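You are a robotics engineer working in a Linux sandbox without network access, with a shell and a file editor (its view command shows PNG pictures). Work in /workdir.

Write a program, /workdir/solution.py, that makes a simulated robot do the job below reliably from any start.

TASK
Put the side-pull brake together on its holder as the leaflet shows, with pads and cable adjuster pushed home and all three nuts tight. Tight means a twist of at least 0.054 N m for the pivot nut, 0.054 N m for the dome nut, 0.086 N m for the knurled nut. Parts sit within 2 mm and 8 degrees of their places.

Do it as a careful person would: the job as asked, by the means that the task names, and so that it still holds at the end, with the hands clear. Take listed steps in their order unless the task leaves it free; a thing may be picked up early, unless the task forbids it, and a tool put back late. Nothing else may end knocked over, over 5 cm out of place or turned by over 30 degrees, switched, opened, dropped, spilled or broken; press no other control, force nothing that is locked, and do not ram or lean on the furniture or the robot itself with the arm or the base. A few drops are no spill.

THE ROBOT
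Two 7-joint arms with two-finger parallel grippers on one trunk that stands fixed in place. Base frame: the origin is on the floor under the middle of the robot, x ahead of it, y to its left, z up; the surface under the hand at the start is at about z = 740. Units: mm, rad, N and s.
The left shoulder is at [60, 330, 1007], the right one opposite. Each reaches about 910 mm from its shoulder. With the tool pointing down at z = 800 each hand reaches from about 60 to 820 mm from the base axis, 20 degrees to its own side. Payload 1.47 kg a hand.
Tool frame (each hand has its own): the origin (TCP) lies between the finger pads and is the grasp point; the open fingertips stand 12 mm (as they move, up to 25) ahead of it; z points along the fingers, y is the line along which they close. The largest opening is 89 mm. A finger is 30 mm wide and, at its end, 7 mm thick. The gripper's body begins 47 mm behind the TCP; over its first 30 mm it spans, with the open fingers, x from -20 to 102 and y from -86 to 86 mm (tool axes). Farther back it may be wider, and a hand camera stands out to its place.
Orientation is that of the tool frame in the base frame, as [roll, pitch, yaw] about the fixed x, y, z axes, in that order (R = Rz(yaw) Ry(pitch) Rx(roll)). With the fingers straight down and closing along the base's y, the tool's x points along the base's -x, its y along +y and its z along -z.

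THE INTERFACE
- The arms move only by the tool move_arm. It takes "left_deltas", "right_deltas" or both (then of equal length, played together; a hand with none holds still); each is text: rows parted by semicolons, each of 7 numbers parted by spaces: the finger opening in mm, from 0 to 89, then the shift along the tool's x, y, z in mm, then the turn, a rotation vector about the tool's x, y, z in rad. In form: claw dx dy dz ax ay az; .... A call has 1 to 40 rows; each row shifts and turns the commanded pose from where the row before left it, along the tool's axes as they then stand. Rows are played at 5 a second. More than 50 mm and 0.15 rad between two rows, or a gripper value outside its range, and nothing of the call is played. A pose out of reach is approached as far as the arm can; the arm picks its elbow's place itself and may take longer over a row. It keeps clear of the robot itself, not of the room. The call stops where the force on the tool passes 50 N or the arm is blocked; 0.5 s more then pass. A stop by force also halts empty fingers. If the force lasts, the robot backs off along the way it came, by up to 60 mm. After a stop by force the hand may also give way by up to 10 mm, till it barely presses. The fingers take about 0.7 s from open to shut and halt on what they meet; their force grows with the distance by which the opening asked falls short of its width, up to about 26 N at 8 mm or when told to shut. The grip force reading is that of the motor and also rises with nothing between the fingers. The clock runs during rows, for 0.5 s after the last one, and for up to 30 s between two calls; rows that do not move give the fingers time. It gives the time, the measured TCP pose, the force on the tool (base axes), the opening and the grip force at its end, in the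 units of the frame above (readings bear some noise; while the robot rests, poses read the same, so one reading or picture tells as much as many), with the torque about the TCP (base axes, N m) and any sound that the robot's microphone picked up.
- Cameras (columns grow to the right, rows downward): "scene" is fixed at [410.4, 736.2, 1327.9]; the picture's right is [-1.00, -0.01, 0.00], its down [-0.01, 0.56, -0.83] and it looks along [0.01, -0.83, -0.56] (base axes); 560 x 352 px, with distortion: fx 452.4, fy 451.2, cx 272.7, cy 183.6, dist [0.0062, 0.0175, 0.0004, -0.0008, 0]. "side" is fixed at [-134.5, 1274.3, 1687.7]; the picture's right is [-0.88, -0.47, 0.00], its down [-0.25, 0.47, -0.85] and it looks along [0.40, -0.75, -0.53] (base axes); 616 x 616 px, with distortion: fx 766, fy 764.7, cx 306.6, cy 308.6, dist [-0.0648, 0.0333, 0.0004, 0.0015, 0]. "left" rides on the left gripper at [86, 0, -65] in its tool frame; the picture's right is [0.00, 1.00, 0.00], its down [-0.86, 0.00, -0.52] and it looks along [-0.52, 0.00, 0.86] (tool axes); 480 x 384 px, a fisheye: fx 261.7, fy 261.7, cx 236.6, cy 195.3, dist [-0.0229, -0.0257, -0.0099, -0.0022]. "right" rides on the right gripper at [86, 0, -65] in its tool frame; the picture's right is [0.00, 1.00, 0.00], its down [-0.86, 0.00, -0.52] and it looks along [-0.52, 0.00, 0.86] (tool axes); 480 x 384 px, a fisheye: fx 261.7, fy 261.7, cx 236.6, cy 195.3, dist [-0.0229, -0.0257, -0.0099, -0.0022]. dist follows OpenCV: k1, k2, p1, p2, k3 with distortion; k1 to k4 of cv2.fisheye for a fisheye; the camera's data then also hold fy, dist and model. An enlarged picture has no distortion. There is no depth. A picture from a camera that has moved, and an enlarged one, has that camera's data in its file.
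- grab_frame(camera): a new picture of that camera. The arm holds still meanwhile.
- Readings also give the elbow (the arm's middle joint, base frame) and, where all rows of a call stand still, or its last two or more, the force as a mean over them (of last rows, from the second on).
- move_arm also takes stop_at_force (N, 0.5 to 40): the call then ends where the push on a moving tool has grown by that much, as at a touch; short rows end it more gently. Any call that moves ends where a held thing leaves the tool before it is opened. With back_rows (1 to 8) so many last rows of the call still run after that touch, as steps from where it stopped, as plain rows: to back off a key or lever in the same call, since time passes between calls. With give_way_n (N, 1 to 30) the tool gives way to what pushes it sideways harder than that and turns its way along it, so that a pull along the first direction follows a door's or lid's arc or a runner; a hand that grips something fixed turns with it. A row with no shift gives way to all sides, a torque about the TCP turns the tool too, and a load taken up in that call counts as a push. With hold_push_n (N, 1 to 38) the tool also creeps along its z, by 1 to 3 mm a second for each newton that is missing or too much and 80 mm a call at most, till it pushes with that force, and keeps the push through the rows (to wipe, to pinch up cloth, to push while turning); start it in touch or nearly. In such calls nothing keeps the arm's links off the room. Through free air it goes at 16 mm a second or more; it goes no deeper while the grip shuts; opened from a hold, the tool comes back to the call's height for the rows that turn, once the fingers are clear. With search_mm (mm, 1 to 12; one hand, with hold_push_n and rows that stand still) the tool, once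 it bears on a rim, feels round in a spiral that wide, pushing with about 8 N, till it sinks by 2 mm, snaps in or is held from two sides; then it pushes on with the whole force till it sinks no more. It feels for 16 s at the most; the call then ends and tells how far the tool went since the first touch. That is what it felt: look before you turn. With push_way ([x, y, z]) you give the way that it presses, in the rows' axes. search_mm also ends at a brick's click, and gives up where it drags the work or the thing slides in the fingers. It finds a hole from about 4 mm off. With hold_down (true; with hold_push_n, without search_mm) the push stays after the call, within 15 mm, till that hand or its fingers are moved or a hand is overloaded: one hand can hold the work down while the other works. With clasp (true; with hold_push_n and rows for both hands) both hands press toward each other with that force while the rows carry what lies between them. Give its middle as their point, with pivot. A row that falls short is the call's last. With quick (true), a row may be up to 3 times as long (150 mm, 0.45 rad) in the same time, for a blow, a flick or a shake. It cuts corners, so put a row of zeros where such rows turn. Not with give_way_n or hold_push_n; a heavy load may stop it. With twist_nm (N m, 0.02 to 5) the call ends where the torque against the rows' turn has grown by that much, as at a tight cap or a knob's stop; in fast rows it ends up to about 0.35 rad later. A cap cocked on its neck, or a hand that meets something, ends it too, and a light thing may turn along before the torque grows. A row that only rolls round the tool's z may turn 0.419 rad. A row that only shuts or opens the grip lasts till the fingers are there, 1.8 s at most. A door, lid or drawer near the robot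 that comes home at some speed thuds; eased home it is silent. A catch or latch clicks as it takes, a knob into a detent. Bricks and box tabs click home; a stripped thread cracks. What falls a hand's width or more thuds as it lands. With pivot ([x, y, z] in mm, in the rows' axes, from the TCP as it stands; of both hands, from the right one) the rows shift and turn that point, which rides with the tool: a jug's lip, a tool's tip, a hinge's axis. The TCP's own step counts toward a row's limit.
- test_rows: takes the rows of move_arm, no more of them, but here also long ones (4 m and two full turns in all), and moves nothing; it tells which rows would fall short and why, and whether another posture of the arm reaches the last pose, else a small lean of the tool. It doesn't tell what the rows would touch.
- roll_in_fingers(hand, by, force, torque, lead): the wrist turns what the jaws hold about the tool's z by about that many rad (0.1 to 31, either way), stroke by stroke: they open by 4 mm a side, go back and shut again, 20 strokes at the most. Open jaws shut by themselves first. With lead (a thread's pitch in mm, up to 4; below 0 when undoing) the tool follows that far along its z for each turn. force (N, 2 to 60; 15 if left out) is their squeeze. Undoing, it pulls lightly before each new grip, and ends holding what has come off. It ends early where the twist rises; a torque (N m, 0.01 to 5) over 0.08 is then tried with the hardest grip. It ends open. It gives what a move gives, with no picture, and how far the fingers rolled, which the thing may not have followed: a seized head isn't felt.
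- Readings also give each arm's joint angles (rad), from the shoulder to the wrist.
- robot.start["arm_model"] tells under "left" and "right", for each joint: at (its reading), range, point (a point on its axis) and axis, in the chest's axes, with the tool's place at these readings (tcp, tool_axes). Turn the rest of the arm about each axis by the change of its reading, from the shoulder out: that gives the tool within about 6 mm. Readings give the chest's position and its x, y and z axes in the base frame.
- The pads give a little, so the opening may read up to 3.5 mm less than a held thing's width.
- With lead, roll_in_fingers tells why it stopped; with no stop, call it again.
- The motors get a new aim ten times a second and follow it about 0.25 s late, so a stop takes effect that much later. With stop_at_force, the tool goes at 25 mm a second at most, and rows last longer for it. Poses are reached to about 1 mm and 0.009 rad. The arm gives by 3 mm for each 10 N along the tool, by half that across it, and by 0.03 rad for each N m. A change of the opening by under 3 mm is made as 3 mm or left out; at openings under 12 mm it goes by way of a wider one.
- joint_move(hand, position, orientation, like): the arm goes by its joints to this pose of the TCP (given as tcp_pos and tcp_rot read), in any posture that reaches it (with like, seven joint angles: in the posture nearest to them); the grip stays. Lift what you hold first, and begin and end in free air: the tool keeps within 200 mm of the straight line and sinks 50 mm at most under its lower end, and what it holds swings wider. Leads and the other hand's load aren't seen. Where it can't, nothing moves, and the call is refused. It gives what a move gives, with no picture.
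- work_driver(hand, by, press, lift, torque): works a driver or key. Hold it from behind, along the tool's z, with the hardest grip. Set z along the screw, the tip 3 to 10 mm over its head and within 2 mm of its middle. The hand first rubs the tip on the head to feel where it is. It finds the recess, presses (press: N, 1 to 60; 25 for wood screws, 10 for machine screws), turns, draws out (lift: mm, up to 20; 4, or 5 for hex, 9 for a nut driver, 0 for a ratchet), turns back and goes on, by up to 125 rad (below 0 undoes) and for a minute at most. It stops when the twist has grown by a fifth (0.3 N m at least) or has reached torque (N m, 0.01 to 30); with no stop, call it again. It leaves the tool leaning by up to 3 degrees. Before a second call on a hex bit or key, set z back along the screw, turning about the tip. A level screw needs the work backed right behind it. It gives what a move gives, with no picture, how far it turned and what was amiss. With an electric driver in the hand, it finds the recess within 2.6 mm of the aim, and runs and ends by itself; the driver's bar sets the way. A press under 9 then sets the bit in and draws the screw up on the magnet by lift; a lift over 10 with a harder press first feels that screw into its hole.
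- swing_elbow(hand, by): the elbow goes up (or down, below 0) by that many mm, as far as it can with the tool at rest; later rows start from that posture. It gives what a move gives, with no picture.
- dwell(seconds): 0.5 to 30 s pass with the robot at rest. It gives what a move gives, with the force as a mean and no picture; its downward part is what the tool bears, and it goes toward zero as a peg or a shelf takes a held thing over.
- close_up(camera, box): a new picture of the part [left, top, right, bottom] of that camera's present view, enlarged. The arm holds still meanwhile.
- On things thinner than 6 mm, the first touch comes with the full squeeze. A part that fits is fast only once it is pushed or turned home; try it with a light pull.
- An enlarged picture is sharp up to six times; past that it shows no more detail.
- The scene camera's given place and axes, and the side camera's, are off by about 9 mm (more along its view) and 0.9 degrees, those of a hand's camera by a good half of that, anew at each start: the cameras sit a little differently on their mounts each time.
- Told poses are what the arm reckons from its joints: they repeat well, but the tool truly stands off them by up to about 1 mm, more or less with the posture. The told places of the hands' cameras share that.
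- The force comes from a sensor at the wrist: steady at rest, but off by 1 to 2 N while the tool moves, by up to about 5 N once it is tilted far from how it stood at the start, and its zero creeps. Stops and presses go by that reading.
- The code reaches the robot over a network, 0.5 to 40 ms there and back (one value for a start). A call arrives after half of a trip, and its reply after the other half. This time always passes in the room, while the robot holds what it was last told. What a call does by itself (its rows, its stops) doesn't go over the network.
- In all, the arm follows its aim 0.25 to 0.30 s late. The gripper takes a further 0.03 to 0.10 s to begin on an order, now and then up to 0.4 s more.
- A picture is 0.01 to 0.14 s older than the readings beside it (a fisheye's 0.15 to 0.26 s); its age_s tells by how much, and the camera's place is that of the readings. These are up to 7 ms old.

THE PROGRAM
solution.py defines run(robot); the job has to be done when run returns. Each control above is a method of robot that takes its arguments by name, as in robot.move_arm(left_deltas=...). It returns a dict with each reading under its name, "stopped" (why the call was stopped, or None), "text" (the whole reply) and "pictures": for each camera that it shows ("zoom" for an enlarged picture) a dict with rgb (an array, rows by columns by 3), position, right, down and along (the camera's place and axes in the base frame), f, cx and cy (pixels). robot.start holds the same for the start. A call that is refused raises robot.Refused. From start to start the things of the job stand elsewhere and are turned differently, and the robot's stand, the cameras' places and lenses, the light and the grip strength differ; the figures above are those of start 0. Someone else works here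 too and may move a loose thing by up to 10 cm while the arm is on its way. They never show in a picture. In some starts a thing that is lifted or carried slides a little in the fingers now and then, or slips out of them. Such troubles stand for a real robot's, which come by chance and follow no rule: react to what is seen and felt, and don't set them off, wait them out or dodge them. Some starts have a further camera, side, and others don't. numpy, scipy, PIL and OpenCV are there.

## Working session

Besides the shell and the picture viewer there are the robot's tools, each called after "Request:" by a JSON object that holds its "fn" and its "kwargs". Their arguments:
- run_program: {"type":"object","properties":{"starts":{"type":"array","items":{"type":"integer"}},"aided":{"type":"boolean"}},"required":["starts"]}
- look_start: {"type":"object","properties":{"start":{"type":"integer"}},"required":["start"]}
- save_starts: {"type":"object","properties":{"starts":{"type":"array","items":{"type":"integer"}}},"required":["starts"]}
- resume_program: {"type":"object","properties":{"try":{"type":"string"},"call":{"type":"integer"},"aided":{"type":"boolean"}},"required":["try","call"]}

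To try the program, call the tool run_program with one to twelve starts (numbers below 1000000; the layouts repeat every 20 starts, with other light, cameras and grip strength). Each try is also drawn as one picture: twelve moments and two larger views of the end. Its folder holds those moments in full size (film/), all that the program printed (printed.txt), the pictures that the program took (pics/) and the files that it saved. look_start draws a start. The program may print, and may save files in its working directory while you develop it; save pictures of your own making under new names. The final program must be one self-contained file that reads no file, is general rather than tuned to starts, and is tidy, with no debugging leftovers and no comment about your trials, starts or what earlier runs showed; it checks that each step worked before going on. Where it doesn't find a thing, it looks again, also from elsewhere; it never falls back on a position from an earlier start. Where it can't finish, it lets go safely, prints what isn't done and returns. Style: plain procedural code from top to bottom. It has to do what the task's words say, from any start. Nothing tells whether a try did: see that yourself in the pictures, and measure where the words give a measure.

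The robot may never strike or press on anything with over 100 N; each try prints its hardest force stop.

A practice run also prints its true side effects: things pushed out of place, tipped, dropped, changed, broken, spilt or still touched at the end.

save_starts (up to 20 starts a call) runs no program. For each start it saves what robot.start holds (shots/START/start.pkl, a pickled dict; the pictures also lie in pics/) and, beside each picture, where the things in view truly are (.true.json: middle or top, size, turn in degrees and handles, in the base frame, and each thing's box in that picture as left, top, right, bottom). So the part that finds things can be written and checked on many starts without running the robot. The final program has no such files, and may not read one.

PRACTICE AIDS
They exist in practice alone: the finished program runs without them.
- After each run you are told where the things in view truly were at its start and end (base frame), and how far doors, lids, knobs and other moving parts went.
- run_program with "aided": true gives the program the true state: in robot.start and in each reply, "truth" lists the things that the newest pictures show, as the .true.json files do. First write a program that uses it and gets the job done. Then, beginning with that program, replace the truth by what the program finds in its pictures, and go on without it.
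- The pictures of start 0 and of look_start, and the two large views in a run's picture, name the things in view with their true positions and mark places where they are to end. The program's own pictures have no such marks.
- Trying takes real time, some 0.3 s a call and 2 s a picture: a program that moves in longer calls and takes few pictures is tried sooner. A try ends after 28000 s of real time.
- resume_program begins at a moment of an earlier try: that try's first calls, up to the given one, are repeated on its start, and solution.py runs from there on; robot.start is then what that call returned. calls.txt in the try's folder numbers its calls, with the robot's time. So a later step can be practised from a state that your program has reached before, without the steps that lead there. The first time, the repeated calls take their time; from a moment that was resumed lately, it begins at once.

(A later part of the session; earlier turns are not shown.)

```bash
cd /workdir; ls; wc -l src/*.py devhooks.py mock.py; cat build.sh; cat devhooks.py
```

```text
D3.pkl
build.sh
collect.py
dev.py
devhooks.py
exp.py
exp_old.py
lib0.py
m0.txt
m1.txt
m_holder.py
m_holder2.py
m_holder3.py
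m_red.py
m_silver.py
m_small.py
m_small2.py
m_stand.py
mock.py
mont.py
pics
runs
shots
solution.py
src
src_bak_0130
src_bak_0330
start0
t1.py
t10.py
t11.py
t12.py
t13.py
t14.py
t15.py
t16.py
t17.py
t18.py
t19.py
t2.py
t20.py
t21.py
t22.py
t23.py
t24.py
t25.py
t26.py
t3.py
t4.py
t5.py
t6.py
t7.py
t8.py
t9.py
tr.py
tri.py
  146 src/a_geom.py
  138 src/b_fit.py
  209 src/c_models.py
  188 src/d_motion.py
  156 src/e_look.py
  331 src/f_find.py
  255 src/g_plan.py
  350 src/h_work.py
  180 src/i_job.py
   42 devhooks.py
   66 mock.py
 2061 total
#!/bin/sh
cd /workdir; cat src/[a-y]_*.py devhooks.py ${1:-exp.py} > solution.py; python3 -c "import ast;ast.parse(open('solution.py').read())"


# ======== development hooks
import pickle as _pk, glob, os as _os, time as _time, traceback as _tb
np.set_printoptions(precision=2,suppress=True,linewidth=250,legacy='1.25')
_LOG=open('log.txt','w'); _N=[0]; _T0=_time.time(); _META=open('views.pk','wb')
LIMIT=[1900,6000]
def note(*w): print('%.0f'%world.reply['clock'],*w,file=_LOG,flush=True)
def snd(): return [l for l in world.reply['text'].split('\n') if not l.startswith(('left','right','clock','chest'))] or ''
_picture=picture
def picture(hand,window):
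    if world.reply['clock']>LIMIT[0] or _time.time()-_T0>LIMIT[1]: raise SystemError('watchdog')
    v=_picture(hand,window)
    k={a:b for a,b in v.items() if a!='rgb'}
    k.update(mount=hand.mount,hand=hand.name,board=hand.board,site=hand.site,clock=world.reply['clock'],held=hand.held,holder=world.holder.pose,poses=[(p.pose,p.fitted) for p in world.parts])
    k['n']=v['n']=_N[0]; _N[0]+=1
    _pk.dump(k,_META); _META.flush(); return v
def save_state(tag):
    M=[(p,p.model) for p in world.parts+[world.holder]]
    for p,_ in M: p.model=None
    _pk.dump(dict(hands=world.hands,parts=world.parts,busy=world.busy,holder=world.holder,leaflet=world.leaflet),open('state_%s_%.1f.pkl'%(tag,world.reply['clock']),'wb'))
    for p,m in M: p.model=m
    note('REAL',round(_time.time()-_T0),'cpu',round(_time.process_time()))
def load_state(robot,f):
    d=_pk.load(open(glob.glob(f)[0],'rb')); world.robot=robot; world.reply=robot.start
    world.hands,world.parts,world.busy,world.holder=d['hands'],d['parts'],d['busy'],d['holder']
    world.leaflet=d.get('leaflet')
    for p in world.parts+[world.holder]: p.model=MODELS[p.kind]
_add_part=add_part
def add_part(part):
    save_state('%02d'%world.parts.index(part) if False else '%02d'%[p is part for p in world.parts].index(True))
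    return _add_part(part)
_move=move
def move(hand,*g,**k):
    _move(hand,*g,**k)
    if snd(): note('SOUND',snd())
_run=run
def run(robot):
    try: _run(robot)
    except BaseException:
        note('EXC',_tb.format_exc()); raise
    finally: save_state('end')
```

```bash
cd /workdir; cat src/d_motion.py; cat mock.py
```

```text
# ---------------------------------------------------------------- moving

class Trouble(Exception):
    """A step did not go as planned; it is looked at again and retried."""


world = SimpleNamespace(robot=None, reply=None, hands=[], holder=None, leaflet=None, parts=[], busy=None)
HOVER = 32.0
STIFFNESS = np.array([6.7, 6.7, 2.5])  # N/mm, with the tool pointing down


def note(*words):
    print(*words)


def new_hand(name):
    side = 1 if name == "left" else -1
    hand = SimpleNamespace(name=name, side=side, lens=np.eye(4), mount=LENS, bias=np.eye(4), site=None,
                           opening=89.0, held=None, source=None, board=None,
                           fisheye=world.reply["pictures"][name])
    hand.aim = tool(hand)
    return hand


def read(hand, what):
    return world.reply[f"{hand.name}_{what}"]


def told_tool(hand):
    return frame(read(hand, "tcp_pos"), Rotation.from_euler("xyz", read(hand, "tcp_rot")).as_matrix())


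def tool(hand):
    """Where the tool is, in the same reckoning as the hand's camera."""
    T = told_tool(hand)
    return frame(T[:3, 3] + hand.bias[:3, 3], hand.bias[:3, :3] @ T[:3, :3])


def width(hand):
    return read(hand, "gripper_width")


def force(hand):
    return np.array(read(hand, "ft_force"))


def stance(position, yaw, way=-Z):
    """A tool frame: turned by yaw from the pose with the camera toward the robot, then leaned to point along way."""
    return shift(*position) @ swing(-Z, way) @ turn(Z, yaw) @ DOWN


def yaw_of(hand, T):
    """The yaw of a tool frame, counted within the range that this hand's wrist can go through."""
    yaw = heading(-(swing(T[:3, 2], -Z) @ T)[:3, 0])
    return hand.side * (2.5 + wrap(hand.side * yaw - 2.5))


def line(hand, start, goal, step, swivel):
    """Frames from start to goal, at most step mm and swivel rad apart."""
    yaws = yaw_of(hand, start), yaw_of(hand, goal)
    lean = np.arccos(np.clip(start[:3, 2] @ goal[:3, 2], -1, 1))
    least = max(np.linalg.norm((goal - start)[:3, 3]) / step, (abs(yaws[1] - yaws[0]) + lean) / swivel)
    for n in count(int(np.ceil(least - 1e-4))):
        frames = [stance(start[:3, 3] + s * (goal - start)[:3, 3], yaws[0] + s * (yaws[1] - yaws[0]),
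                         start[:3, 2] + s * (goal - start)[:3, 2]) for s in np.arange(1, n + 1) / n]
        if all(np.linalg.norm(rotvec(inv(a) @ b)) < swivel + 0.004 for a, b in zip([start] + frames, frames)):
            return frames


def as_rows(hand, frames, openings):
    """The rows that lead through frames, and the commanded pose after each."""
    rows, aims, aim = [], [], hand.aim
    for T, opening in zip(frames, openings):
        step = inv(aim) @ T
        row = np.r_[step[:3, 3].round(1), rotvec(step).round(3)]
        aim = aim @ nudge(row)
        rows.append(" ".join(f"{v:.3f}" for v in (opening, *row)))
        aims.append(aim)
    return rows, aims


def path(hand, goals, step, swivel):
    frames = [hand.aim]
    for goal in goals:
        frames += line(hand, frames[-1], goal, step, swivel)
    return frames[1:]


def reachable(hand, goals):
    frames = path(hand, goals, 400, 0.8) or [hand.aim]
    rows, _ = as_rows(hand, frames, [hand.opening] * len(frames))
    try:
        reply = world.robot.test_rows(**{f"{hand.name}_deltas": ";".join(rows)})
    except world.robot.Refused:
        return False
    return "every row is in reach" in reply["text"]


def play(hand, frames, openings=None, **options):
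    """Plays frames; returns why the arm stopped early, or None."""
    openings = openings or [hand.opening] * len(frames)
    for first in range(0, len(frames), 40):
        rows, aims = as_rows(hand, frames[first:first + 40], openings[first:first + 40])
        start = hand.aim
        try:
            world.reply = world.robot.move_arm(**{f"{hand.name}_deltas": ";".join(rows)}, **options)
        except world.robot.Refused as refusal:
            raise Trouble(f"a move was refused: {refusal}")
        stopped, now = world.reply["stopped"], tool(hand)
        hand.aim = aims[-1]
        miss, load = now[:3, 3] - hand.aim[:3, 3], np.linalg.norm(force(hand))
        if stopped and "stop_at_force" in options and np.abs(rotvec(inv(start) @ hand.aim)).max() < 0.02:
            way = unit(hand.aim[:3, 3] - start[:3, 3])
            hand.aim = shift(*way * (miss @ way)) @ hand.aim
        elif stopped:
            hand.aim = now
        elif np.linalg.norm(miss) + 130 * np.linalg.norm(rotvec(inv(now) @ hand.aim)) > 9 + load:
            hand.aim = now
            return "the arm fell short"
        elif load < 2.5 and len(set(rows)) > 1:
            hand.aim = hand.aim @ nudge(0.3 * np.r_[(inv(hand.aim) @ now)[:3, 3], rotvec(inv(hand.aim) @ now)])
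        if stopped:
            return stopped
    return None


def move(hand, *goals, step=40.0):
    """Goes through goals in free air and comes to rest."""
    frames = path(hand, goals, step, 0.14)
    stopped = play(hand, frames + frames[-1:] * 2)
    if stopped:
        raise Trouble(stopped)


def set_fingers(hand, opening):
    hand.opening = float(np.clip(opening, 0, 89))
    play(hand, [hand.aim] * 2)


def raised(T, dz):
    return shift(z=dz) @ T


def clear_of_leaflet(hand, T):
    points = apply(inv(hand.site) @ T, OPEN_HAND)
    return (points[:, 2] > leaflet_at(points, 12)).all()


def route(hand, start, goal):
    """Goals that lead from start up, over everything on the table and down to goal."""
    for level in hand.site[2, 3] + np.array([140, 220, 300]):
        ends = [raised(T, max(level - T[2, 3], 0)) for T in (start, goal)]
        if all(clear_of_leaflet(hand, T) for T in line(hand, *ends, 40, 0.3)):
            break
    return ends + [goal]


def parking(hand):
    return stance((330, hand.side * 470, 1000), hand.side)


def park(hand):
    """Takes a hand up and off to its own side."""
    move(hand, raised(hand.aim, max(940 - hand.aim[2, 3], 0)), parking(hand))


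def unwind(hand):
    """Parks an arm whose wrist is wound the other way round in the posture that leaves it free to turn."""
    if read(hand, "joint angles")[6] < 0:
        return
    goal = parking(hand)
    try:
        world.reply = world.robot.joint_move(
            hand=hand.name, position=goal[:3, 3].tolist(), like=[0.1, -0.6, -0.5, 2.4, -0.3, 1.35, -2.2],
            orientation=Rotation.from_matrix(goal[:3, :3]).as_euler("xyz").tolist())
    except world.robot.Refused as refusal:
        raise Trouble(f"the {hand.name} wrist cannot be unwound: {refusal}")
    hand.aim = tool(hand)
    note("unwound", hand.name, read(hand, "joint angles"), snd())


def take_turn(hand):
    """Gives the room over the board to one hand."""
    if world.busy not in (None, hand):
        park(world.busy)
    world.busy = hand
"""Crude offline mock: exercises control flow only (vision is stubbed)."""
import sys,random
exec(open('dev.py').read())
seed=int(sys.argv[1]); PF=float(sys.argv[2]); random.seed(seed)
def snd(): return ''
def experiment(*a): pass
if len(sys.argv)>3: import os as _os; exec(open(sys.argv[3]).read())
def note(*w): print('%.0f'%world.reply['clock'],*w)
SITE=shift(535,30,749)
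class Robot:
    class Refused(Exception): pass
    def __init__(s):
        s.T={'left':stance((377,267,1100),0),'right':stance((446,-121,995),0)}; s.w={'left':88.,'right':88.}; s.clock=0; s.turned=0; s.m=0; s.f=np.zeros(3)
        s.start=s.reply()
    def reply(s,stopped=None):
        r=dict(clock=s.clock,stopped=stopped,text='every row is in reach',pictures={h:dict(f=261.7,cx=236,cy=195,dist=[0,0,0,0],rgb=np.zeros((384,480,3),np.uint8)) for h in s.T})
        for h,T in s.T.items():
            r[h+'_tcp_pos']=T[:3,3].round(1); r[h+'_tcp_rot']=Rotation.from_matrix(T[:3,:3]).as_euler('xyz'); r[h+'_ft_force']=s.f*1; r[h+'_moment']=[0,0,s.m]; r[h+'_gripper_width']=s.w[h]; r[h+'_grasp_force']=0
        return r
    def test_rows(s,**k):
        t=list(k.values())[0].split(';'); assert len(t)<=40
        return dict(text='every row is in reach' if random.random()>PF*2 else 'no')
    def move_arm(s,**k):
        h='left' if 'left_deltas' in k else 'right'; rows=[np.array(r.split(),float) for r in k[h+'_deltas'].split(';')]; assert len(rows)<=40
        for r in rows:
            assert 0<=r[0]<=89 and np.linalg.norm(r[1:4])<=50,r
            assert np.linalg.norm(r[4:])<=0.15 or (np.abs(r[4:6]).max()<0.02 and abs(r[6])<=0.419),r
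            s.T[h]=s.T[h]@nudge(r[1:]); s.clock+=0.2
            if r[0]>0: s.w[h]=r[0]; s.m=0
            elif s.w[h]>GAP[0]+1: s.w[h]=GAP[0] if random.random()>PF else 0
            if s.m: s.m+=0.02
            if 'twist_nm' in k:
                s.turned+=abs(r[6])
                if s.turned>25: s.turned=0; s.m=0.06; return s.reply('the torque grew')
        s.clock+=0.5
        if 'stop_at_force' in k and random.random()<PF: return s.reply('as much as was asked')
        if random.random()<PF/10: return s.reply('force')
        return s.reply()
    def close_up(s,camera,box):
        C=s.T[camera]@LENS; assert box[0]>=0 and box[2]<=480 and box[1]>=0 and box[3]<=384,box
        return dict(pictures=dict(zoom=dict(rgb=np.full((120,120,3),100,np.uint8),f=150.,cx=60,cy=60,position=C[:3,3],right=C[:3,0],down=C[:3,1],along=C[:3,2])))
GAP=[10]
_choose=choose
def choose(p,pl):
    plan=_choose(p,pl)
    if plan: GAP[0]=plan.gap
    return plan
_picture=picture
def picture(h,w):
    v=_picture(h,w); v['n']=0; return v
def fit(sights,start,spread,*a,**k):
    sights(np.array(start,float)); return np.array(start,float),(0.8 if random.random()>PF else 0.1)
def spot_holder(v,top): return np.array([521.,36.]),0.
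def find_site(hand): move(hand,stance((400,0,1020),0)); return SITE,look(hand,SITE[:3,3],100)
def colour_match(*a): return 0.8
def likeness(h,v,c): return np.ones(v['rgb'].shape[:2],np.float32)
WHERE={'spacer':shift(108,145,0)@turn(Y,np.pi/2),'red':shift(0,-140,14),'silver':shift(-100,-200,22),'knurled':shift(-105,-20,0),'pad':shift(-210,165,-3.5)@turn(X,np.pi/2)}
def truth_of(part):
    if part.last is not None and -180<part.last[0]<100 and abs(part.last[1])<240: return shift(*part.last[:2],{'red':14,'silver':22}.get(part.kind,0))
    return WHERE.get(part.kind,part.home)
def blobs(hand,view,colour,radius): return [(0.8,centre(p.model,truth_of(p))) for p in world.parts if p.pose is None and COLOURS[p.kind]==colour]
def recognise(hand,part,views,guess,upset=False):
    T=truth_of(part); return ((0.8 if np.linalg.norm((centre(part.model,T)-guess)[:2])<20 and random.random()>PF else 0.1),T)
_fl=find_leaflet
def find_leaflet(v): _fl(v); world.leaflet=shift(160,0,-9)
R=Robot(); run(R); print('clock',R.clock)
```

```bash
cd /workdir; cat src/h_work.py
```

```text
# ---------------------------------------------------------------- taking and setting down

def approach(hand, goal, step, limit):
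    """Goes straight to goal in short rows; returns whether something was touched on the way."""
    frames = path(hand, [goal], step, 0.02)
    stopped = play(hand, frames, stop_at_force=limit) if frames else None
    if stopped and "as much as was asked" not in stopped:
        raise Trouble(stopped)
    play(hand, [hand.aim] * 2)
    return bool(stopped)


def check_grip(plan, part):
    """Makes sure, after giving the fingers time, that they stand as far apart as the part is wide."""
    least = min(plan.gap - 3.5, 8) if part.kind in ARMS else plan.gap - 3.5
    for _ in range(2):
        if least < width(plan.hand) < plan.gap + 3:
            return
        set_fingers(plan.hand, 0)
    raise Trouble(f"the {part.name} is not in the fingers")


def grasp(plan, part):
    """Closes the fingers on a part after a last look at it from just above."""
    hand, model, pose = plan.hand, part.model, plan.pose
    goals = route(hand, hand.aim, hand.site @ pose @ plan.grip @ shift(z=-HOVER))
    move(hand, goals[0])
    hand.opening = plan.opening
    move(hand, *goals[1:])
    part.pose, part.last = None, centre(model, pose)
    view = look(hand, apply(hand.site, part.last), model["radius"] + 12)
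    spread = (2, 2, 1, 0.02, 0.02, 0.03) if part.kind in ARMS else (2, 2, 1e-3, 1e-5, 1e-5, 0.04)
    if not on_its_way(part, pose):
        pose, score = judge(hand, part, pose, [view], spread, (22, 15, 10, 6, 4, 3))
        note("hover", part.name, round(score, 2), (centre(model, pose) - part.last).round(1), view["n"])
        if score < 0.38:
            raise Trouble(f"the {part.name} is not where it was")
    goal = hand.site @ pose @ plan.grip
    flat = part.kind in WASHERS and abs(apply(pose @ plan.grip, (0, 0, tip(plan.gap)))[2] - floor_at(part.last)) < 0.6
    move(hand, goal @ shift(z=-20))
    if not approach(hand, goal @ shift(z=-5), 3, 5):
        approach(hand, goal @ shift(z=2 * flat), 1, 3)
    miss = inv(goal) @ tool(hand)
    note("reached", flat, miss[:3, 3].round(2), force(hand))
    if miss[2, 3] < -2:
        raise Trouble(f"the fingers could not get round the {part.name}")
    if flat:
        miss[2, 3] = 0
        play(hand, [hand.aim @ shift(z=0.8)] * 2)
    set_fingers(hand, 0)
    note("closed", width(hand), plan.gap, read(hand, "grasp_force"), force(hand))
    check_grip(plan, part)
    hand.held, hand.source = inv(plan.grip @ shift(miss[0, 3], 0, miss[2, 3])), pose


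def lift(plan, part):
    hand, zero = plan.hand, force(plan.hand)
    move(hand, raised(hand.aim, 5), step=2.5)
    if (force(hand) - zero)[2] < -8:
        hand.held = None
        raise Trouble(f"the {part.name} does not come loose")
    move(hand, raised(hand.aim, 30), step=10)
    check_grip(plan, part)


def let_go(hand):
    hand.held = None
    set_fingers(hand, width(hand) + 6)
    move(hand, hand.aim @ shift(z=-12), step=4)
    move(hand, hand.aim @ shift(z=-33), step=17)


def put_down(hand, part, pose):
    """Sets the held part down at a pose on the site, by touch."""
    goal = hand.site @ pose @ inv(hand.held)
    move(hand, *route(hand, hand.aim, raised(goal, 14)))
    touched = approach(hand, raised(goal, -1.5), 1.2, 3)
    note("put down", touched, (tool(hand) - goal)[:3, 3].round(1), force(hand))
    part.last = centre(part.model, pose)
    let_go(hand)


def take(part):
    """Grips a part so that it can be fitted; one that lies on its side or is hemmed in is first set down anew."""
    choices = [(fitting_plans, 40), (turning_plans, 40), (shifting_plans, 40)]
    for attempt in range(4):
        if part.pose is None:
            locate(part)
        if on_its_way(part, part.pose):
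            planners = choices[:1]
        else:
            planners = choices if attempt else [(fitting_plans, 14), (turning_plans, 20), (shifting_plans, 15)] + choices
        if not (plan := next(filter(None, (choose(part, *planner) for planner in planners)), None)):
            part.pose, part.last = None, centre(part.model, part.pose)
            break
        grasp(plan, part)
        if plan.fits:
            return plan
        lift(plan, part)
        put_down(plan.hand, part, plan.goal)
    raise Trouble(f"the {part.name} cannot be gripped as it lies")


# ---------------------------------------------------------------- fitting

def carry_along(thing, pose):
    """Notes a new pose for a thing and for all that is fitted to it."""
    for part in world.parts:
        if part.fitted and part.carrier is thing:
            carry_along(part, pose @ inv(thing.pose) @ part.pose)
    thing.pose = pose


def sight_held(hand, part, view):
    """Measures how a part sits in the fingers, and searches more widely if it has slid."""
    pivot = centre(part.model, hand.held)

    def held(q):
        return shift(*pivot) @ nudge(q) @ shift(*-pivot) @ hand.held

    def attempt(start, spread):
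        return fit(lambda q: [(view, part.model, inv(hand.mount) @ held(q), own_fingers(hand, view))], start, spread,
                   (16, 11, 7, 5, 3, 3), 4)

    q, quality = attempt(np.zeros(6), (1.5, 1, 1.5, 0.05, 0.05, 0.04) if part.kind in ARMS
                         else (1.5, 1, 1e-3, 0.01, 0.05, 0.04))
    note("held", part.name, q[:3].round(2), np.degrees(q[3:]).round(1), round(quality, 2), view["n"])
    if quality < 0.5:
        tries = [attempt((x, 0, z, 0, pitch, 0), (2, 1, 2, 0.05, 0.12, 0.05))
                 for x, z in ((0, 0), (-4, 0), (4, 0), (0, 4), (-8, 0), (8, 0)) for pitch in (0, -0.2, 0.2)]
        q, quality = max(tries + [(q, quality + 0.08)], key=lambda t: t[1])
        note("  wider", q[:3].round(2), np.degrees(q[3:]).round(1), round(quality, 2))
    hand.held = held(q)


def sight_holder(hand, view, hiding=()):
    """Measures where the holder stands and how the arms are swung; returns the site's frame as the view has it."""
    things = [world.holder] + [p for p in world.parts if p.fitted]
    arms = [p for p in things if p.kind in ARMS]
    C, H, hiding = site_in(hand, view), world.holder.pose, own_fingers(hand, view) + list(hiding)

    def swung(p, r):
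        """The change of a thing's pose, in the holder's frame."""
        for k, arm in enumerate(arms):
            if p is arm or p.carrier is arm:
                return shift(*r[6 + 3 * k:8 + 3 * k]) @ turn(Z, r[8 + 3 * k])
        return np.eye(4)

    def sights(r):
        frames = [C @ H @ nudge(r) @ swung(p, r) @ inv(H) @ p.pose for p in things]
        return [(view, p.model, T, hiding + [(o.model, U) for o, U in zip(things, frames) if o is not p])
                for p, T in zip(things, frames)]

    spread = np.r_[2, 2, 0.4, 0.002, 0.002, 0.01, [0.2, 0.2, 0.015] * len(arms)]
    r, quality = fit(sights, 0 * spread, spread, (18, 12, 8, 5, 3, 3))
    if quality < 0.3:
        note("holder lost", round(quality, 2), view["n"])
        raise Trouble("the holder is not where it was")
    for arm in arms:
        carry_along(arm, H @ swung(arm, r) @ inv(H) @ arm.pose)
    carry_along(world.holder, H @ shift(*r[:2]) @ turn(Z, r[5]))
    note("holder", r[:3].round(2), round(quality, 2), "at", world.holder.pose[:2, 3].round(1), np.degrees(heading(world.holder.pose[:, 0])).round(1), "arms", [(np.degrees(heading((inv(world.holder.pose) @ a.pose)[:, 0])).round(1), (inv(world.holder.pose) @ a.pose)[:2, 3].round(1)) for a in arms])
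    return hand.site @ H @ nudge(r) @ inv(world.holder.pose)


def advance(hand, way, goal, step, limit):
    """Goes along way as far as goal or till something is felt; returns what is left."""
    approach(hand, shift(*way * (way @ (goal - hand.aim)[:3, 3])) @ hand.aim, step, limit)
    note("advance", round(way @ (goal - tool(hand))[:3, 3], 2), force(hand))
    return way @ (goal - tool(hand))[:3, 3]


def feel_on(hand, way, goal, zero):
    """Feels round for the pin or the slot and pushes on along way once it is found; returns what is left to goal."""
    play(hand, [hand.aim], hold_push_n=5, search_mm=3, push_way=(way @ hand.aim[:3, :3]).round(3).tolist())
    hand.aim = shift(*(zero - force(hand)) / STIFFNESS) @ tool(hand)
    note("feel", round(way @ (goal - tool(hand))[:3, 3], 2), (force(hand) - zero).round(1), snd())
    return way @ (goal - tool(hand))[:3, 3]


def guide_in(plan, part):
    """Brings a held part to the mouth of its seat and a little way in.

    Returns the way in, the tool's frame once the part is seated, and the force reading in free air.
    """
    hand, back = plan.hand, part.back
    rest, site = inv(part.carrier.pose) @ plan.goal, hand.site
    outside = part.travel - back @ (rest - part.seat)[:3, 3]
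    depth = min(FREE_ENTRY.get(part.kind, 6.5), outside)

    def tool_at(out):
        return site @ part.carrier.pose @ shift(*back * (outside + out)) @ rest @ inv(hand.held)

    move(hand, *route(hand, hand.aim, raised(tool_at(9), 2)))
    for _ in range(3):
        check_grip(plan, part)
        mouth = (tool_at(0) @ hand.held)[:3, 3]
        view = look(hand, mouth + Z * (6 if part.kind == "pad" else -6), 70 if part.kind in ARMS else 45)
        sight_held(hand, part, view)
        site = sight_holder(hand, view, [(part.model, inv(hand.mount) @ hand.held)])
        way = -(site @ part.carrier.pose)[:3, :3] @ back
        move(hand, aim_off(part) @ tool_at(3.5), step=5)
        zero, goal = force(hand), tool_at(-depth - 0.5)
        note("above", (inv(tool_at(0)) @ tool(hand))[:3, 3].round(2))
        left = advance(hand, way, goal, 0.8, 3)
        if left > 2 or part.kind == "dome":
            left = feel_on(hand, way, goal, zero)
        note("entry", (inv(tool_at(0)) @ tool(hand))[:3, 3].round(2), force(hand))
        if left < 2 and (left > -2 or part.kind not in NUTS):
            return way, tool_at(-outside), zero
        approach(hand, shift(*-way * (depth + 8 - left)) @ hand.aim, 2, 8)
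    raise Trouble(f"the {part.name} does not go in")


def slide_home(hand, way, seated, zero):
    """Slides a part that has entered on to its seat."""
    left = way @ (seated - tool(hand))[:3, 3]
    if left > 5:
        advance(hand, way, shift(*-way * 3) @ seated, 2, 6)
    if left > 0.5 and advance(hand, way, seated, 0.8, 3) > 2.5:
        feel_on(hand, way, seated, zero)


def press_down(hand, newtons, zero):
    """Pushes down with a force while evening out side forces, and eases off again."""
    trail = [hand.aim]
    for _ in range(14):
        push = force(hand) - zero
        if push[2] >= newtons:
            break
        deeper = min((newtons + 1.5 - push[2]) / STIFFNESS[2], 4 if push[2] > 2 else 2)
        play(hand, [shift(*0.7 * push[:2] / STIFFNESS[:2], -deeper) @ hand.aim] * 2)
        note("  press", (force(hand) - zero).round(1), (inv(hand.site) @ tool(hand))[:3, 3].round(1), snd())
        trail.append(hand.aim)
    play(hand, trail[-1:] * 2 + trail[::-1] + trail[:1])


def push_pad(hand, top):
    """Pushes a pad home with the shut fingertips; top is the middle of its upper end."""
    goal = stance(top + Z * tip(0), yaw_of(hand, hand.aim))
    hand.opening = 0.0
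    move(hand, raised(goal, 6))
    zero = force(hand)
    approach(hand, raised(goal, -2), 1, 3)
    note("top", (tool(hand) - goal)[:3, 3].round(1))
    press_down(hand, 30, zero)
    move(hand, raised(hand.aim, 12), step=6)
    hand.opening = 30.0
    move(hand, raised(hand.aim, 28))


def pinch(hand, grips, openings):
    """Lowers the open fingers in the handiest of some tool frames, and takes them through openings there."""
    goal = min(grips, key=lambda T: awkwardness(hand, T))
    hand.opening = openings[0]
    move(hand, *route(hand, hand.aim, raised(goal, 16)))
    if not approach(hand, goal, 1.5, 3):
        for opening in (*openings[1:], openings[0]):
            set_fingers(hand, opening)
            note("  pinch", opening, width(hand), (inv(goal) @ tool(hand))[:3, 3].round(1), force(hand))
    move(hand, raised(hand.aim, 30), step=10)


# ---------------------------------------------------------------- turning nuts

def twist(hand):
    return read(hand, "moment")[2]


def wrist_range(hand):
    """The least and the greatest yaw to which the hand can turn where it stands."""
    here, now = hand.aim[:3, 3], yaw_of(hand, hand.aim)
    low, high = (next((yaw for yaw in np.linspace(far, now, 7) if reachable(hand, [stance(here, yaw + spare)])), now)
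                 for far, spare in zip(sorted((0.1 * hand.side, 4.6 * hand.side)), (-0.2, 0.15)))
    note("range", round(low, 1), round(high, 1))
    if high - low < 1.4:
        raise Trouble("the wrist has no room to turn")
    return low, high


def past_adjuster(hand, low, high):
    """The widest part of a range of yaws in which the adjuster's shank stays between the fingers' corners."""
    middles = heading((hand.site @ world.holder.pose)[:, 0]) + np.pi * np.arange(-2, 3)
    return max(((max(low, m - 0.6), min(high, m + 0.6)) for m in middles), key=lambda s: round(s[1] - s[0], 1))


def stroke(hand, start, axis, yaw_end, drop, step, limit):
    """Turns the gripped nut clockwise about a point of its axis, following its thread by at most drop mm.

    Returns whether the turn was cut short.
    """
    span = yaw_of(hand, start) - yaw_end
    angles = [0, *np.arange(0.14, span - 0.02, step), span] if span > 0.02 else [0]
    frames = [shift(*axis - Z * min(a / (2 * np.pi), drop)) @ turn(Z, -a) @ shift(*-axis) @ start for a in angles]
    return bool(play(hand, frames, twist_nm=limit))


def wrench(hand, yaw_end, enough, rest):
    """Turns on in small steps till two readings of the twist are enough or it dies away; returns the lesser."""
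    at, yaw, twists = hand.aim[:3, 3], yaw_of(hand, hand.aim), [0, twist(hand) - rest]
    while len(twists) < (16 if max(twists) > 0.04 else 7) and sorted(twists)[-2] < enough:
        if twists[-1] < enough:
            yaw -= 0.05
        if yaw < yaw_end:
            break
        play(hand, [stance(at, yaw)] * 2)
        twists.append(twist(hand) - rest)
    note("  wrench", np.round(twists[1:], 2), round(enough, 3), width(hand))
    return sorted(twists)[-2]


def screw_down(plan, part, seated, zero):
    """Turns a nut that sits on its thread, stroke by stroke, till it is tight."""
    hand, wanted, knurled = plan.hand, TIGHT[part.kind], part.kind == "knurled"
    loose, period, margin = (plan.gap + 4, 0.05, 0.02) if knurled else (plan.gap + 6, np.pi / 3, 0.06)
    start, axis = hand.aim, np.r_[(hand.aim @ hand.held)[:2, 3], hand.aim[2, 3]]
    whole, rests, turned = wrist_range(hand), [twist(hand)], 0.0
    hand.held, part.last = None, centre(part.model, seat_of(part))

    def above():
        return max(axis[2] - seated[2, 3] + 0.2, 0)

    def yaws():
        return past_adjuster(hand, *whole) if knurled and above() < 4.8 else whole

    while turned < 2 * np.pi * (part.travel + 2):
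        low, rest = yaws()[0], np.median(rests[-5:])
        pace = (0.4, 0.12) if knurled else (0.4, 0.1) if above() > 1.8 else (0.14, 0.06)
        cut_short = stroke(hand, start, axis, low, above(), *pace)
        note("stroke", cut_short, round(turned, 1), round(above(), 1), (force(hand) - zero).round(1), round(twist(hand) - rest, 2), width(hand), snd() and snd()[0][:70])
        if cut_short or twist(hand) - rest > 0.04:
            most = wrench(hand, low - 0.11, wanted + margin, rest)
            if most >= wanted + margin:
                note("TIGHT", part.name, round(most, 2), "turns", round((turned + yaw_of(hand, start) - yaw_of(hand, hand.aim)) / 6.283, 2), round(above(), 1))
                return
            margin *= 0.7 if most > wanted else 1
        yaw = yaw_of(hand, hand.aim)
        made = max(yaw_of(hand, start) - yaw, 0)
        turned += max(made, 0.5)
        axis[2] -= min(made / (2 * np.pi), above())
        back = np.floor((yaws()[1] - yaw) / period) * period
        frames = [stance(axis, yaw + s * back) for s in (*np.linspace(0, 1, int(abs(back) / 0.38) + 2)[1:], 1, 1, 1)]
        play(hand, [hand.aim] + frames, [loose] * len(frames) + [0])
        check_grip(plan, part)
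        rests.append(twist(hand))
        axis[:2] += 0.5 * ((force(hand) - zero) / STIFFNESS)[:2]
        start = stance(axis, yaw + back)
    raise Trouble(f"the {part.name} does not come tight")
```

```bash
cd /workdir; cat src/i_job.py
```

```text
# ---------------------------------------------------------------- the job

def list_parts():
    """The parts in the leaflet's order: what carries each, its seat there, and how far it travels onto it."""
    parts = {"holder": world.holder}
    stack = PLATE_TOP + np.cumsum([0, 8, 6, 2, 6, 2, 6, 2, 5])
    for name, kind, carrier, seat, travel in (
            ("pivot spacer", "spacer", "holder", shift(z=stack[0]), BOLT_TOP - stack[0]),
            ("return spring", "spring", "holder", shift(z=stack[1]), BOLT_TOP - stack[1]),
            ("first brass washer", "brass", "holder", shift(z=stack[2]), BOLT_TOP - stack[2]),
            ("red arm", "red", "holder", shift(z=stack[3]) @ turn(Z, 0.012), BOLT_TOP - stack[3]),
            ("nylon washer", "nylon", "holder", shift(z=stack[4]), BOLT_TOP - stack[4]),
            ("silver arm", "silver", "holder", shift(z=stack[5]) @ turn(Z, -0.012), BOLT_TOP - stack[5]),
            ("second brass washer", "brass", "holder", shift(z=stack[6]), BOLT_TOP - stack[6]),
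            ("pivot nut", "nut", "holder", shift(z=stack[7]), BOLT_TOP - stack[7]),
            ("dome nut", "dome", "holder", shift(z=stack[8]), BOLT_TOP - stack[8]),
            ("red arm's pad", "pad", "red arm", shift(SHOE_X, 6.6 - SHOE_BACK, -14) @ turn(Z, -np.pi / 2), 32),
            ("silver arm's pad", "pad", "silver arm", shift(SHOE_X, SHOE_BACK - 6.6, -22) @ turn(Z, np.pi / 2), 32),
            ("cable adjuster", "adjuster", "silver arm", shift(*BARREL[:3, 3]), 17.8),
            ("cable washer", "steel", "red arm", shift(*STUD, 6), STUD_TOP - 6),
            ("knurled nut", "knurled", "red arm", shift(*STUD, 8), STUD_TOP - 8)):
        home = shift(*PEGS[name], PEG_TOP) if name in PEGS else CRADLE if kind == "adjuster" else None
        parts[name] = SimpleNamespace(name=name, kind=kind, model=MODELS[kind], carrier=parts[carrier], seat=seat,
                                      back=X if kind == "adjuster" else Z, travel=travel, home=home, pose=home,
                                      last=None, tried=[], fitted=False)
    return list(parts.values())[1:]


def is_seated(part):
    if part.pose is None:
        return False
    aside, out = off_seat(part, part.pose[:3, 3])
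    return aside < 2.5 and abs(out) < 1.5


def aim_off(part):
    return np.eye(4)


def fit_part(part):
    """Takes a part, brings it to its seat, makes it fast there and looks whether it sits right."""
    plan = take(part)
    hand = plan.hand
    if on_its_way(part, plan.pose):
        way, zero = -(hand.site @ part.carrier.pose)[:3, :3] @ part.back, force(hand)
        seated = shift(*way * off_seat(part, plan.pose[:3, 3])[1]) @ hand.aim
    else:
        lift(plan, part)
        way, seated, zero = guide_in(plan, part)
    if part.kind in NUTS:
        screw_down(plan, part, seated, zero)
    else:
        slide_home(hand, way, seated, zero)
    part.last, held = centre(part.model, seat_of(part)), hand.held
    let_go(hand)
    if part.kind == "pad":
        push_pad(hand, apply(seated @ held, 2 * part.model["middle"]))
    elif part.kind == "adjuster":
        # Head and barrel are squeezed together, beside the shank, so that the loose holder takes no push.
        arm = look_over(hand)[0] @ part.carrier.pose
        pinch(hand, [arm @ grip_frame((36.5, 75.9, 2.8), yaw, 25, 4) for yaw in (90, 270)], (38, 0, 0))
    view = look(hand, apply(hand.site, part.last), part.model["radius"] + 20)
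    part.pose = sight_fitted(hand, part, view, [0])
    if not is_seated(part):
        look_over(hand)
        part.pose = look_at_seat(hand, part)
    if not is_seated(part):
        raise Trouble(f"the {part.name} is not on its seat")


def add_part(part):
    """Sees to it that a part is fitted; one that only rests on its pin may have got there already."""
    if part.pose is None:
        locate(part)
    if part.kind in NUTS + PUSHED or not is_seated(part):
        fit_part(part)
    seat = seat_of(part)
    part.pose, part.fitted = seat @ turn(Z, heading((inv(seat) @ part.pose)[:, 0])), True
    note("DONE", part.name)


def look_over(hand):
    """Measures the holder and the arms from above, and finds the holder anew if it has been moved.

    Returns the site's frame as the view has it, and the view.
    """
    for yaws in ((1.6, 0.8, 0), (0, 2.4, 3.1)):
        if view := go_look(hand, centre(HOLDER, world.holder.pose), 75, 200, yaws, 0.2):
            try:
                return sight_holder(hand, view), view
            except Trouble:
                found = inv(hand.site) @ find_site(hand)[0]
                carry_along(world.holder, shift(*found[:2, 3]) @ turn(Z, heading(found[:, 0])))
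    raise Trouble("the holder was not found")


def finish():
    """Sees to it that the adjuster is still home and that the arms are swung in by the rim block."""
    arms = [p for p in world.parts if p.kind in ARMS]
    adjuster = next(p for p in world.parts if p.kind == "adjuster")
    for _ in range(5):
        hand = world.busy
        site, view = look_over(hand)
        pose = sight_fitted(hand, adjuster, view, (0, 2, 4, 7))
        swings = [abs(apply(inv(world.holder.pose) @ arm.pose, (SHOE_X, 0, 0))[1]) for arm in arms]
        note("brake", np.round(swings, 2))
        if pose is None or off_seat(adjuster, pose[:3, 3])[1] > 1.1:
            adjuster.pose, adjuster.fitted = pose, False
            insist(add_part, adjuster)
        elif max(swings) > 0.9:
            holder = site @ world.holder.pose
            pinch(hand, [holder @ grip_frame((SHOE_X, 0, 58), yaw, 47, 3) for yaw in (0, 180)], (60, 54, 50.5, 47))
        else:
            return
    raise Trouble("the adjuster or the arms do not stay in their places")


def get_clear(part):
    """After trouble: puts back what the hand still holds, unless it is caught, and takes the hand out of the way."""
    hand = world.busy
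    if hand.held is not None:
        pose = inv(hand.site) @ tool(hand) @ hand.held
        part.pose, part.last = None, centre(part.model, pose)
        if width(hand) > 4 and not on_its_way(part, pose):
            put_down(hand, part, hand.source)
    if hand.opening == 0:
        let_go(hand)
    elif hand.aim[2, 3] < 860:
        move(hand, hand.aim @ shift(z=-HOVER), step=10)


def insist(step, subject=None, tries=5):
    """Does a step; after trouble, gets clear and tries it again."""
    for left in reversed(range(tries)):
        try:
            return step(subject) if subject else step()
        except Trouble as trouble:
            note("TROUBLE", trouble)
            for _ in range(3):
                try:
                    get_clear(subject)
                    if step is add_part:
                        look_over(world.busy)
                    break
                except Trouble as again:
                    note("TROUBLE while getting clear", again)
            if not left:
                raise


def assemble():
    views = []
    for hand in world.hands:
        unwind(hand)
    for hand in world.hands:
        insist(calibrate, hand, 3)
        views += insist(survey, hand)
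    find_leaflet(views)
    insist(lambda: search(views, world.parts))
    for part in world.parts:
        insist(add_part, part)
    insist(finish, tries=2)


def run(robot):
    world.robot, world.reply = robot, robot.start
    world.holder = SimpleNamespace(name="holder", kind="holder", model=HOLDER, carrier=None, pose=np.eye(4), fitted=True)
    world.parts = list_parts()
    world.hands = [new_hand("right"), new_hand("left")]
    world.busy = world.hands[1]
    try:
        assemble()
    except Trouble as trouble:
        print(f"Not finished: {trouble}. Not fitted:", ", ".join(p.name for p in world.parts if not p.fitted) or "none")
    try:
        insist(park, world.busy, 3)
    except Trouble as trouble:
        print(f"The hand is not clear of the work: {trouble}.")
```

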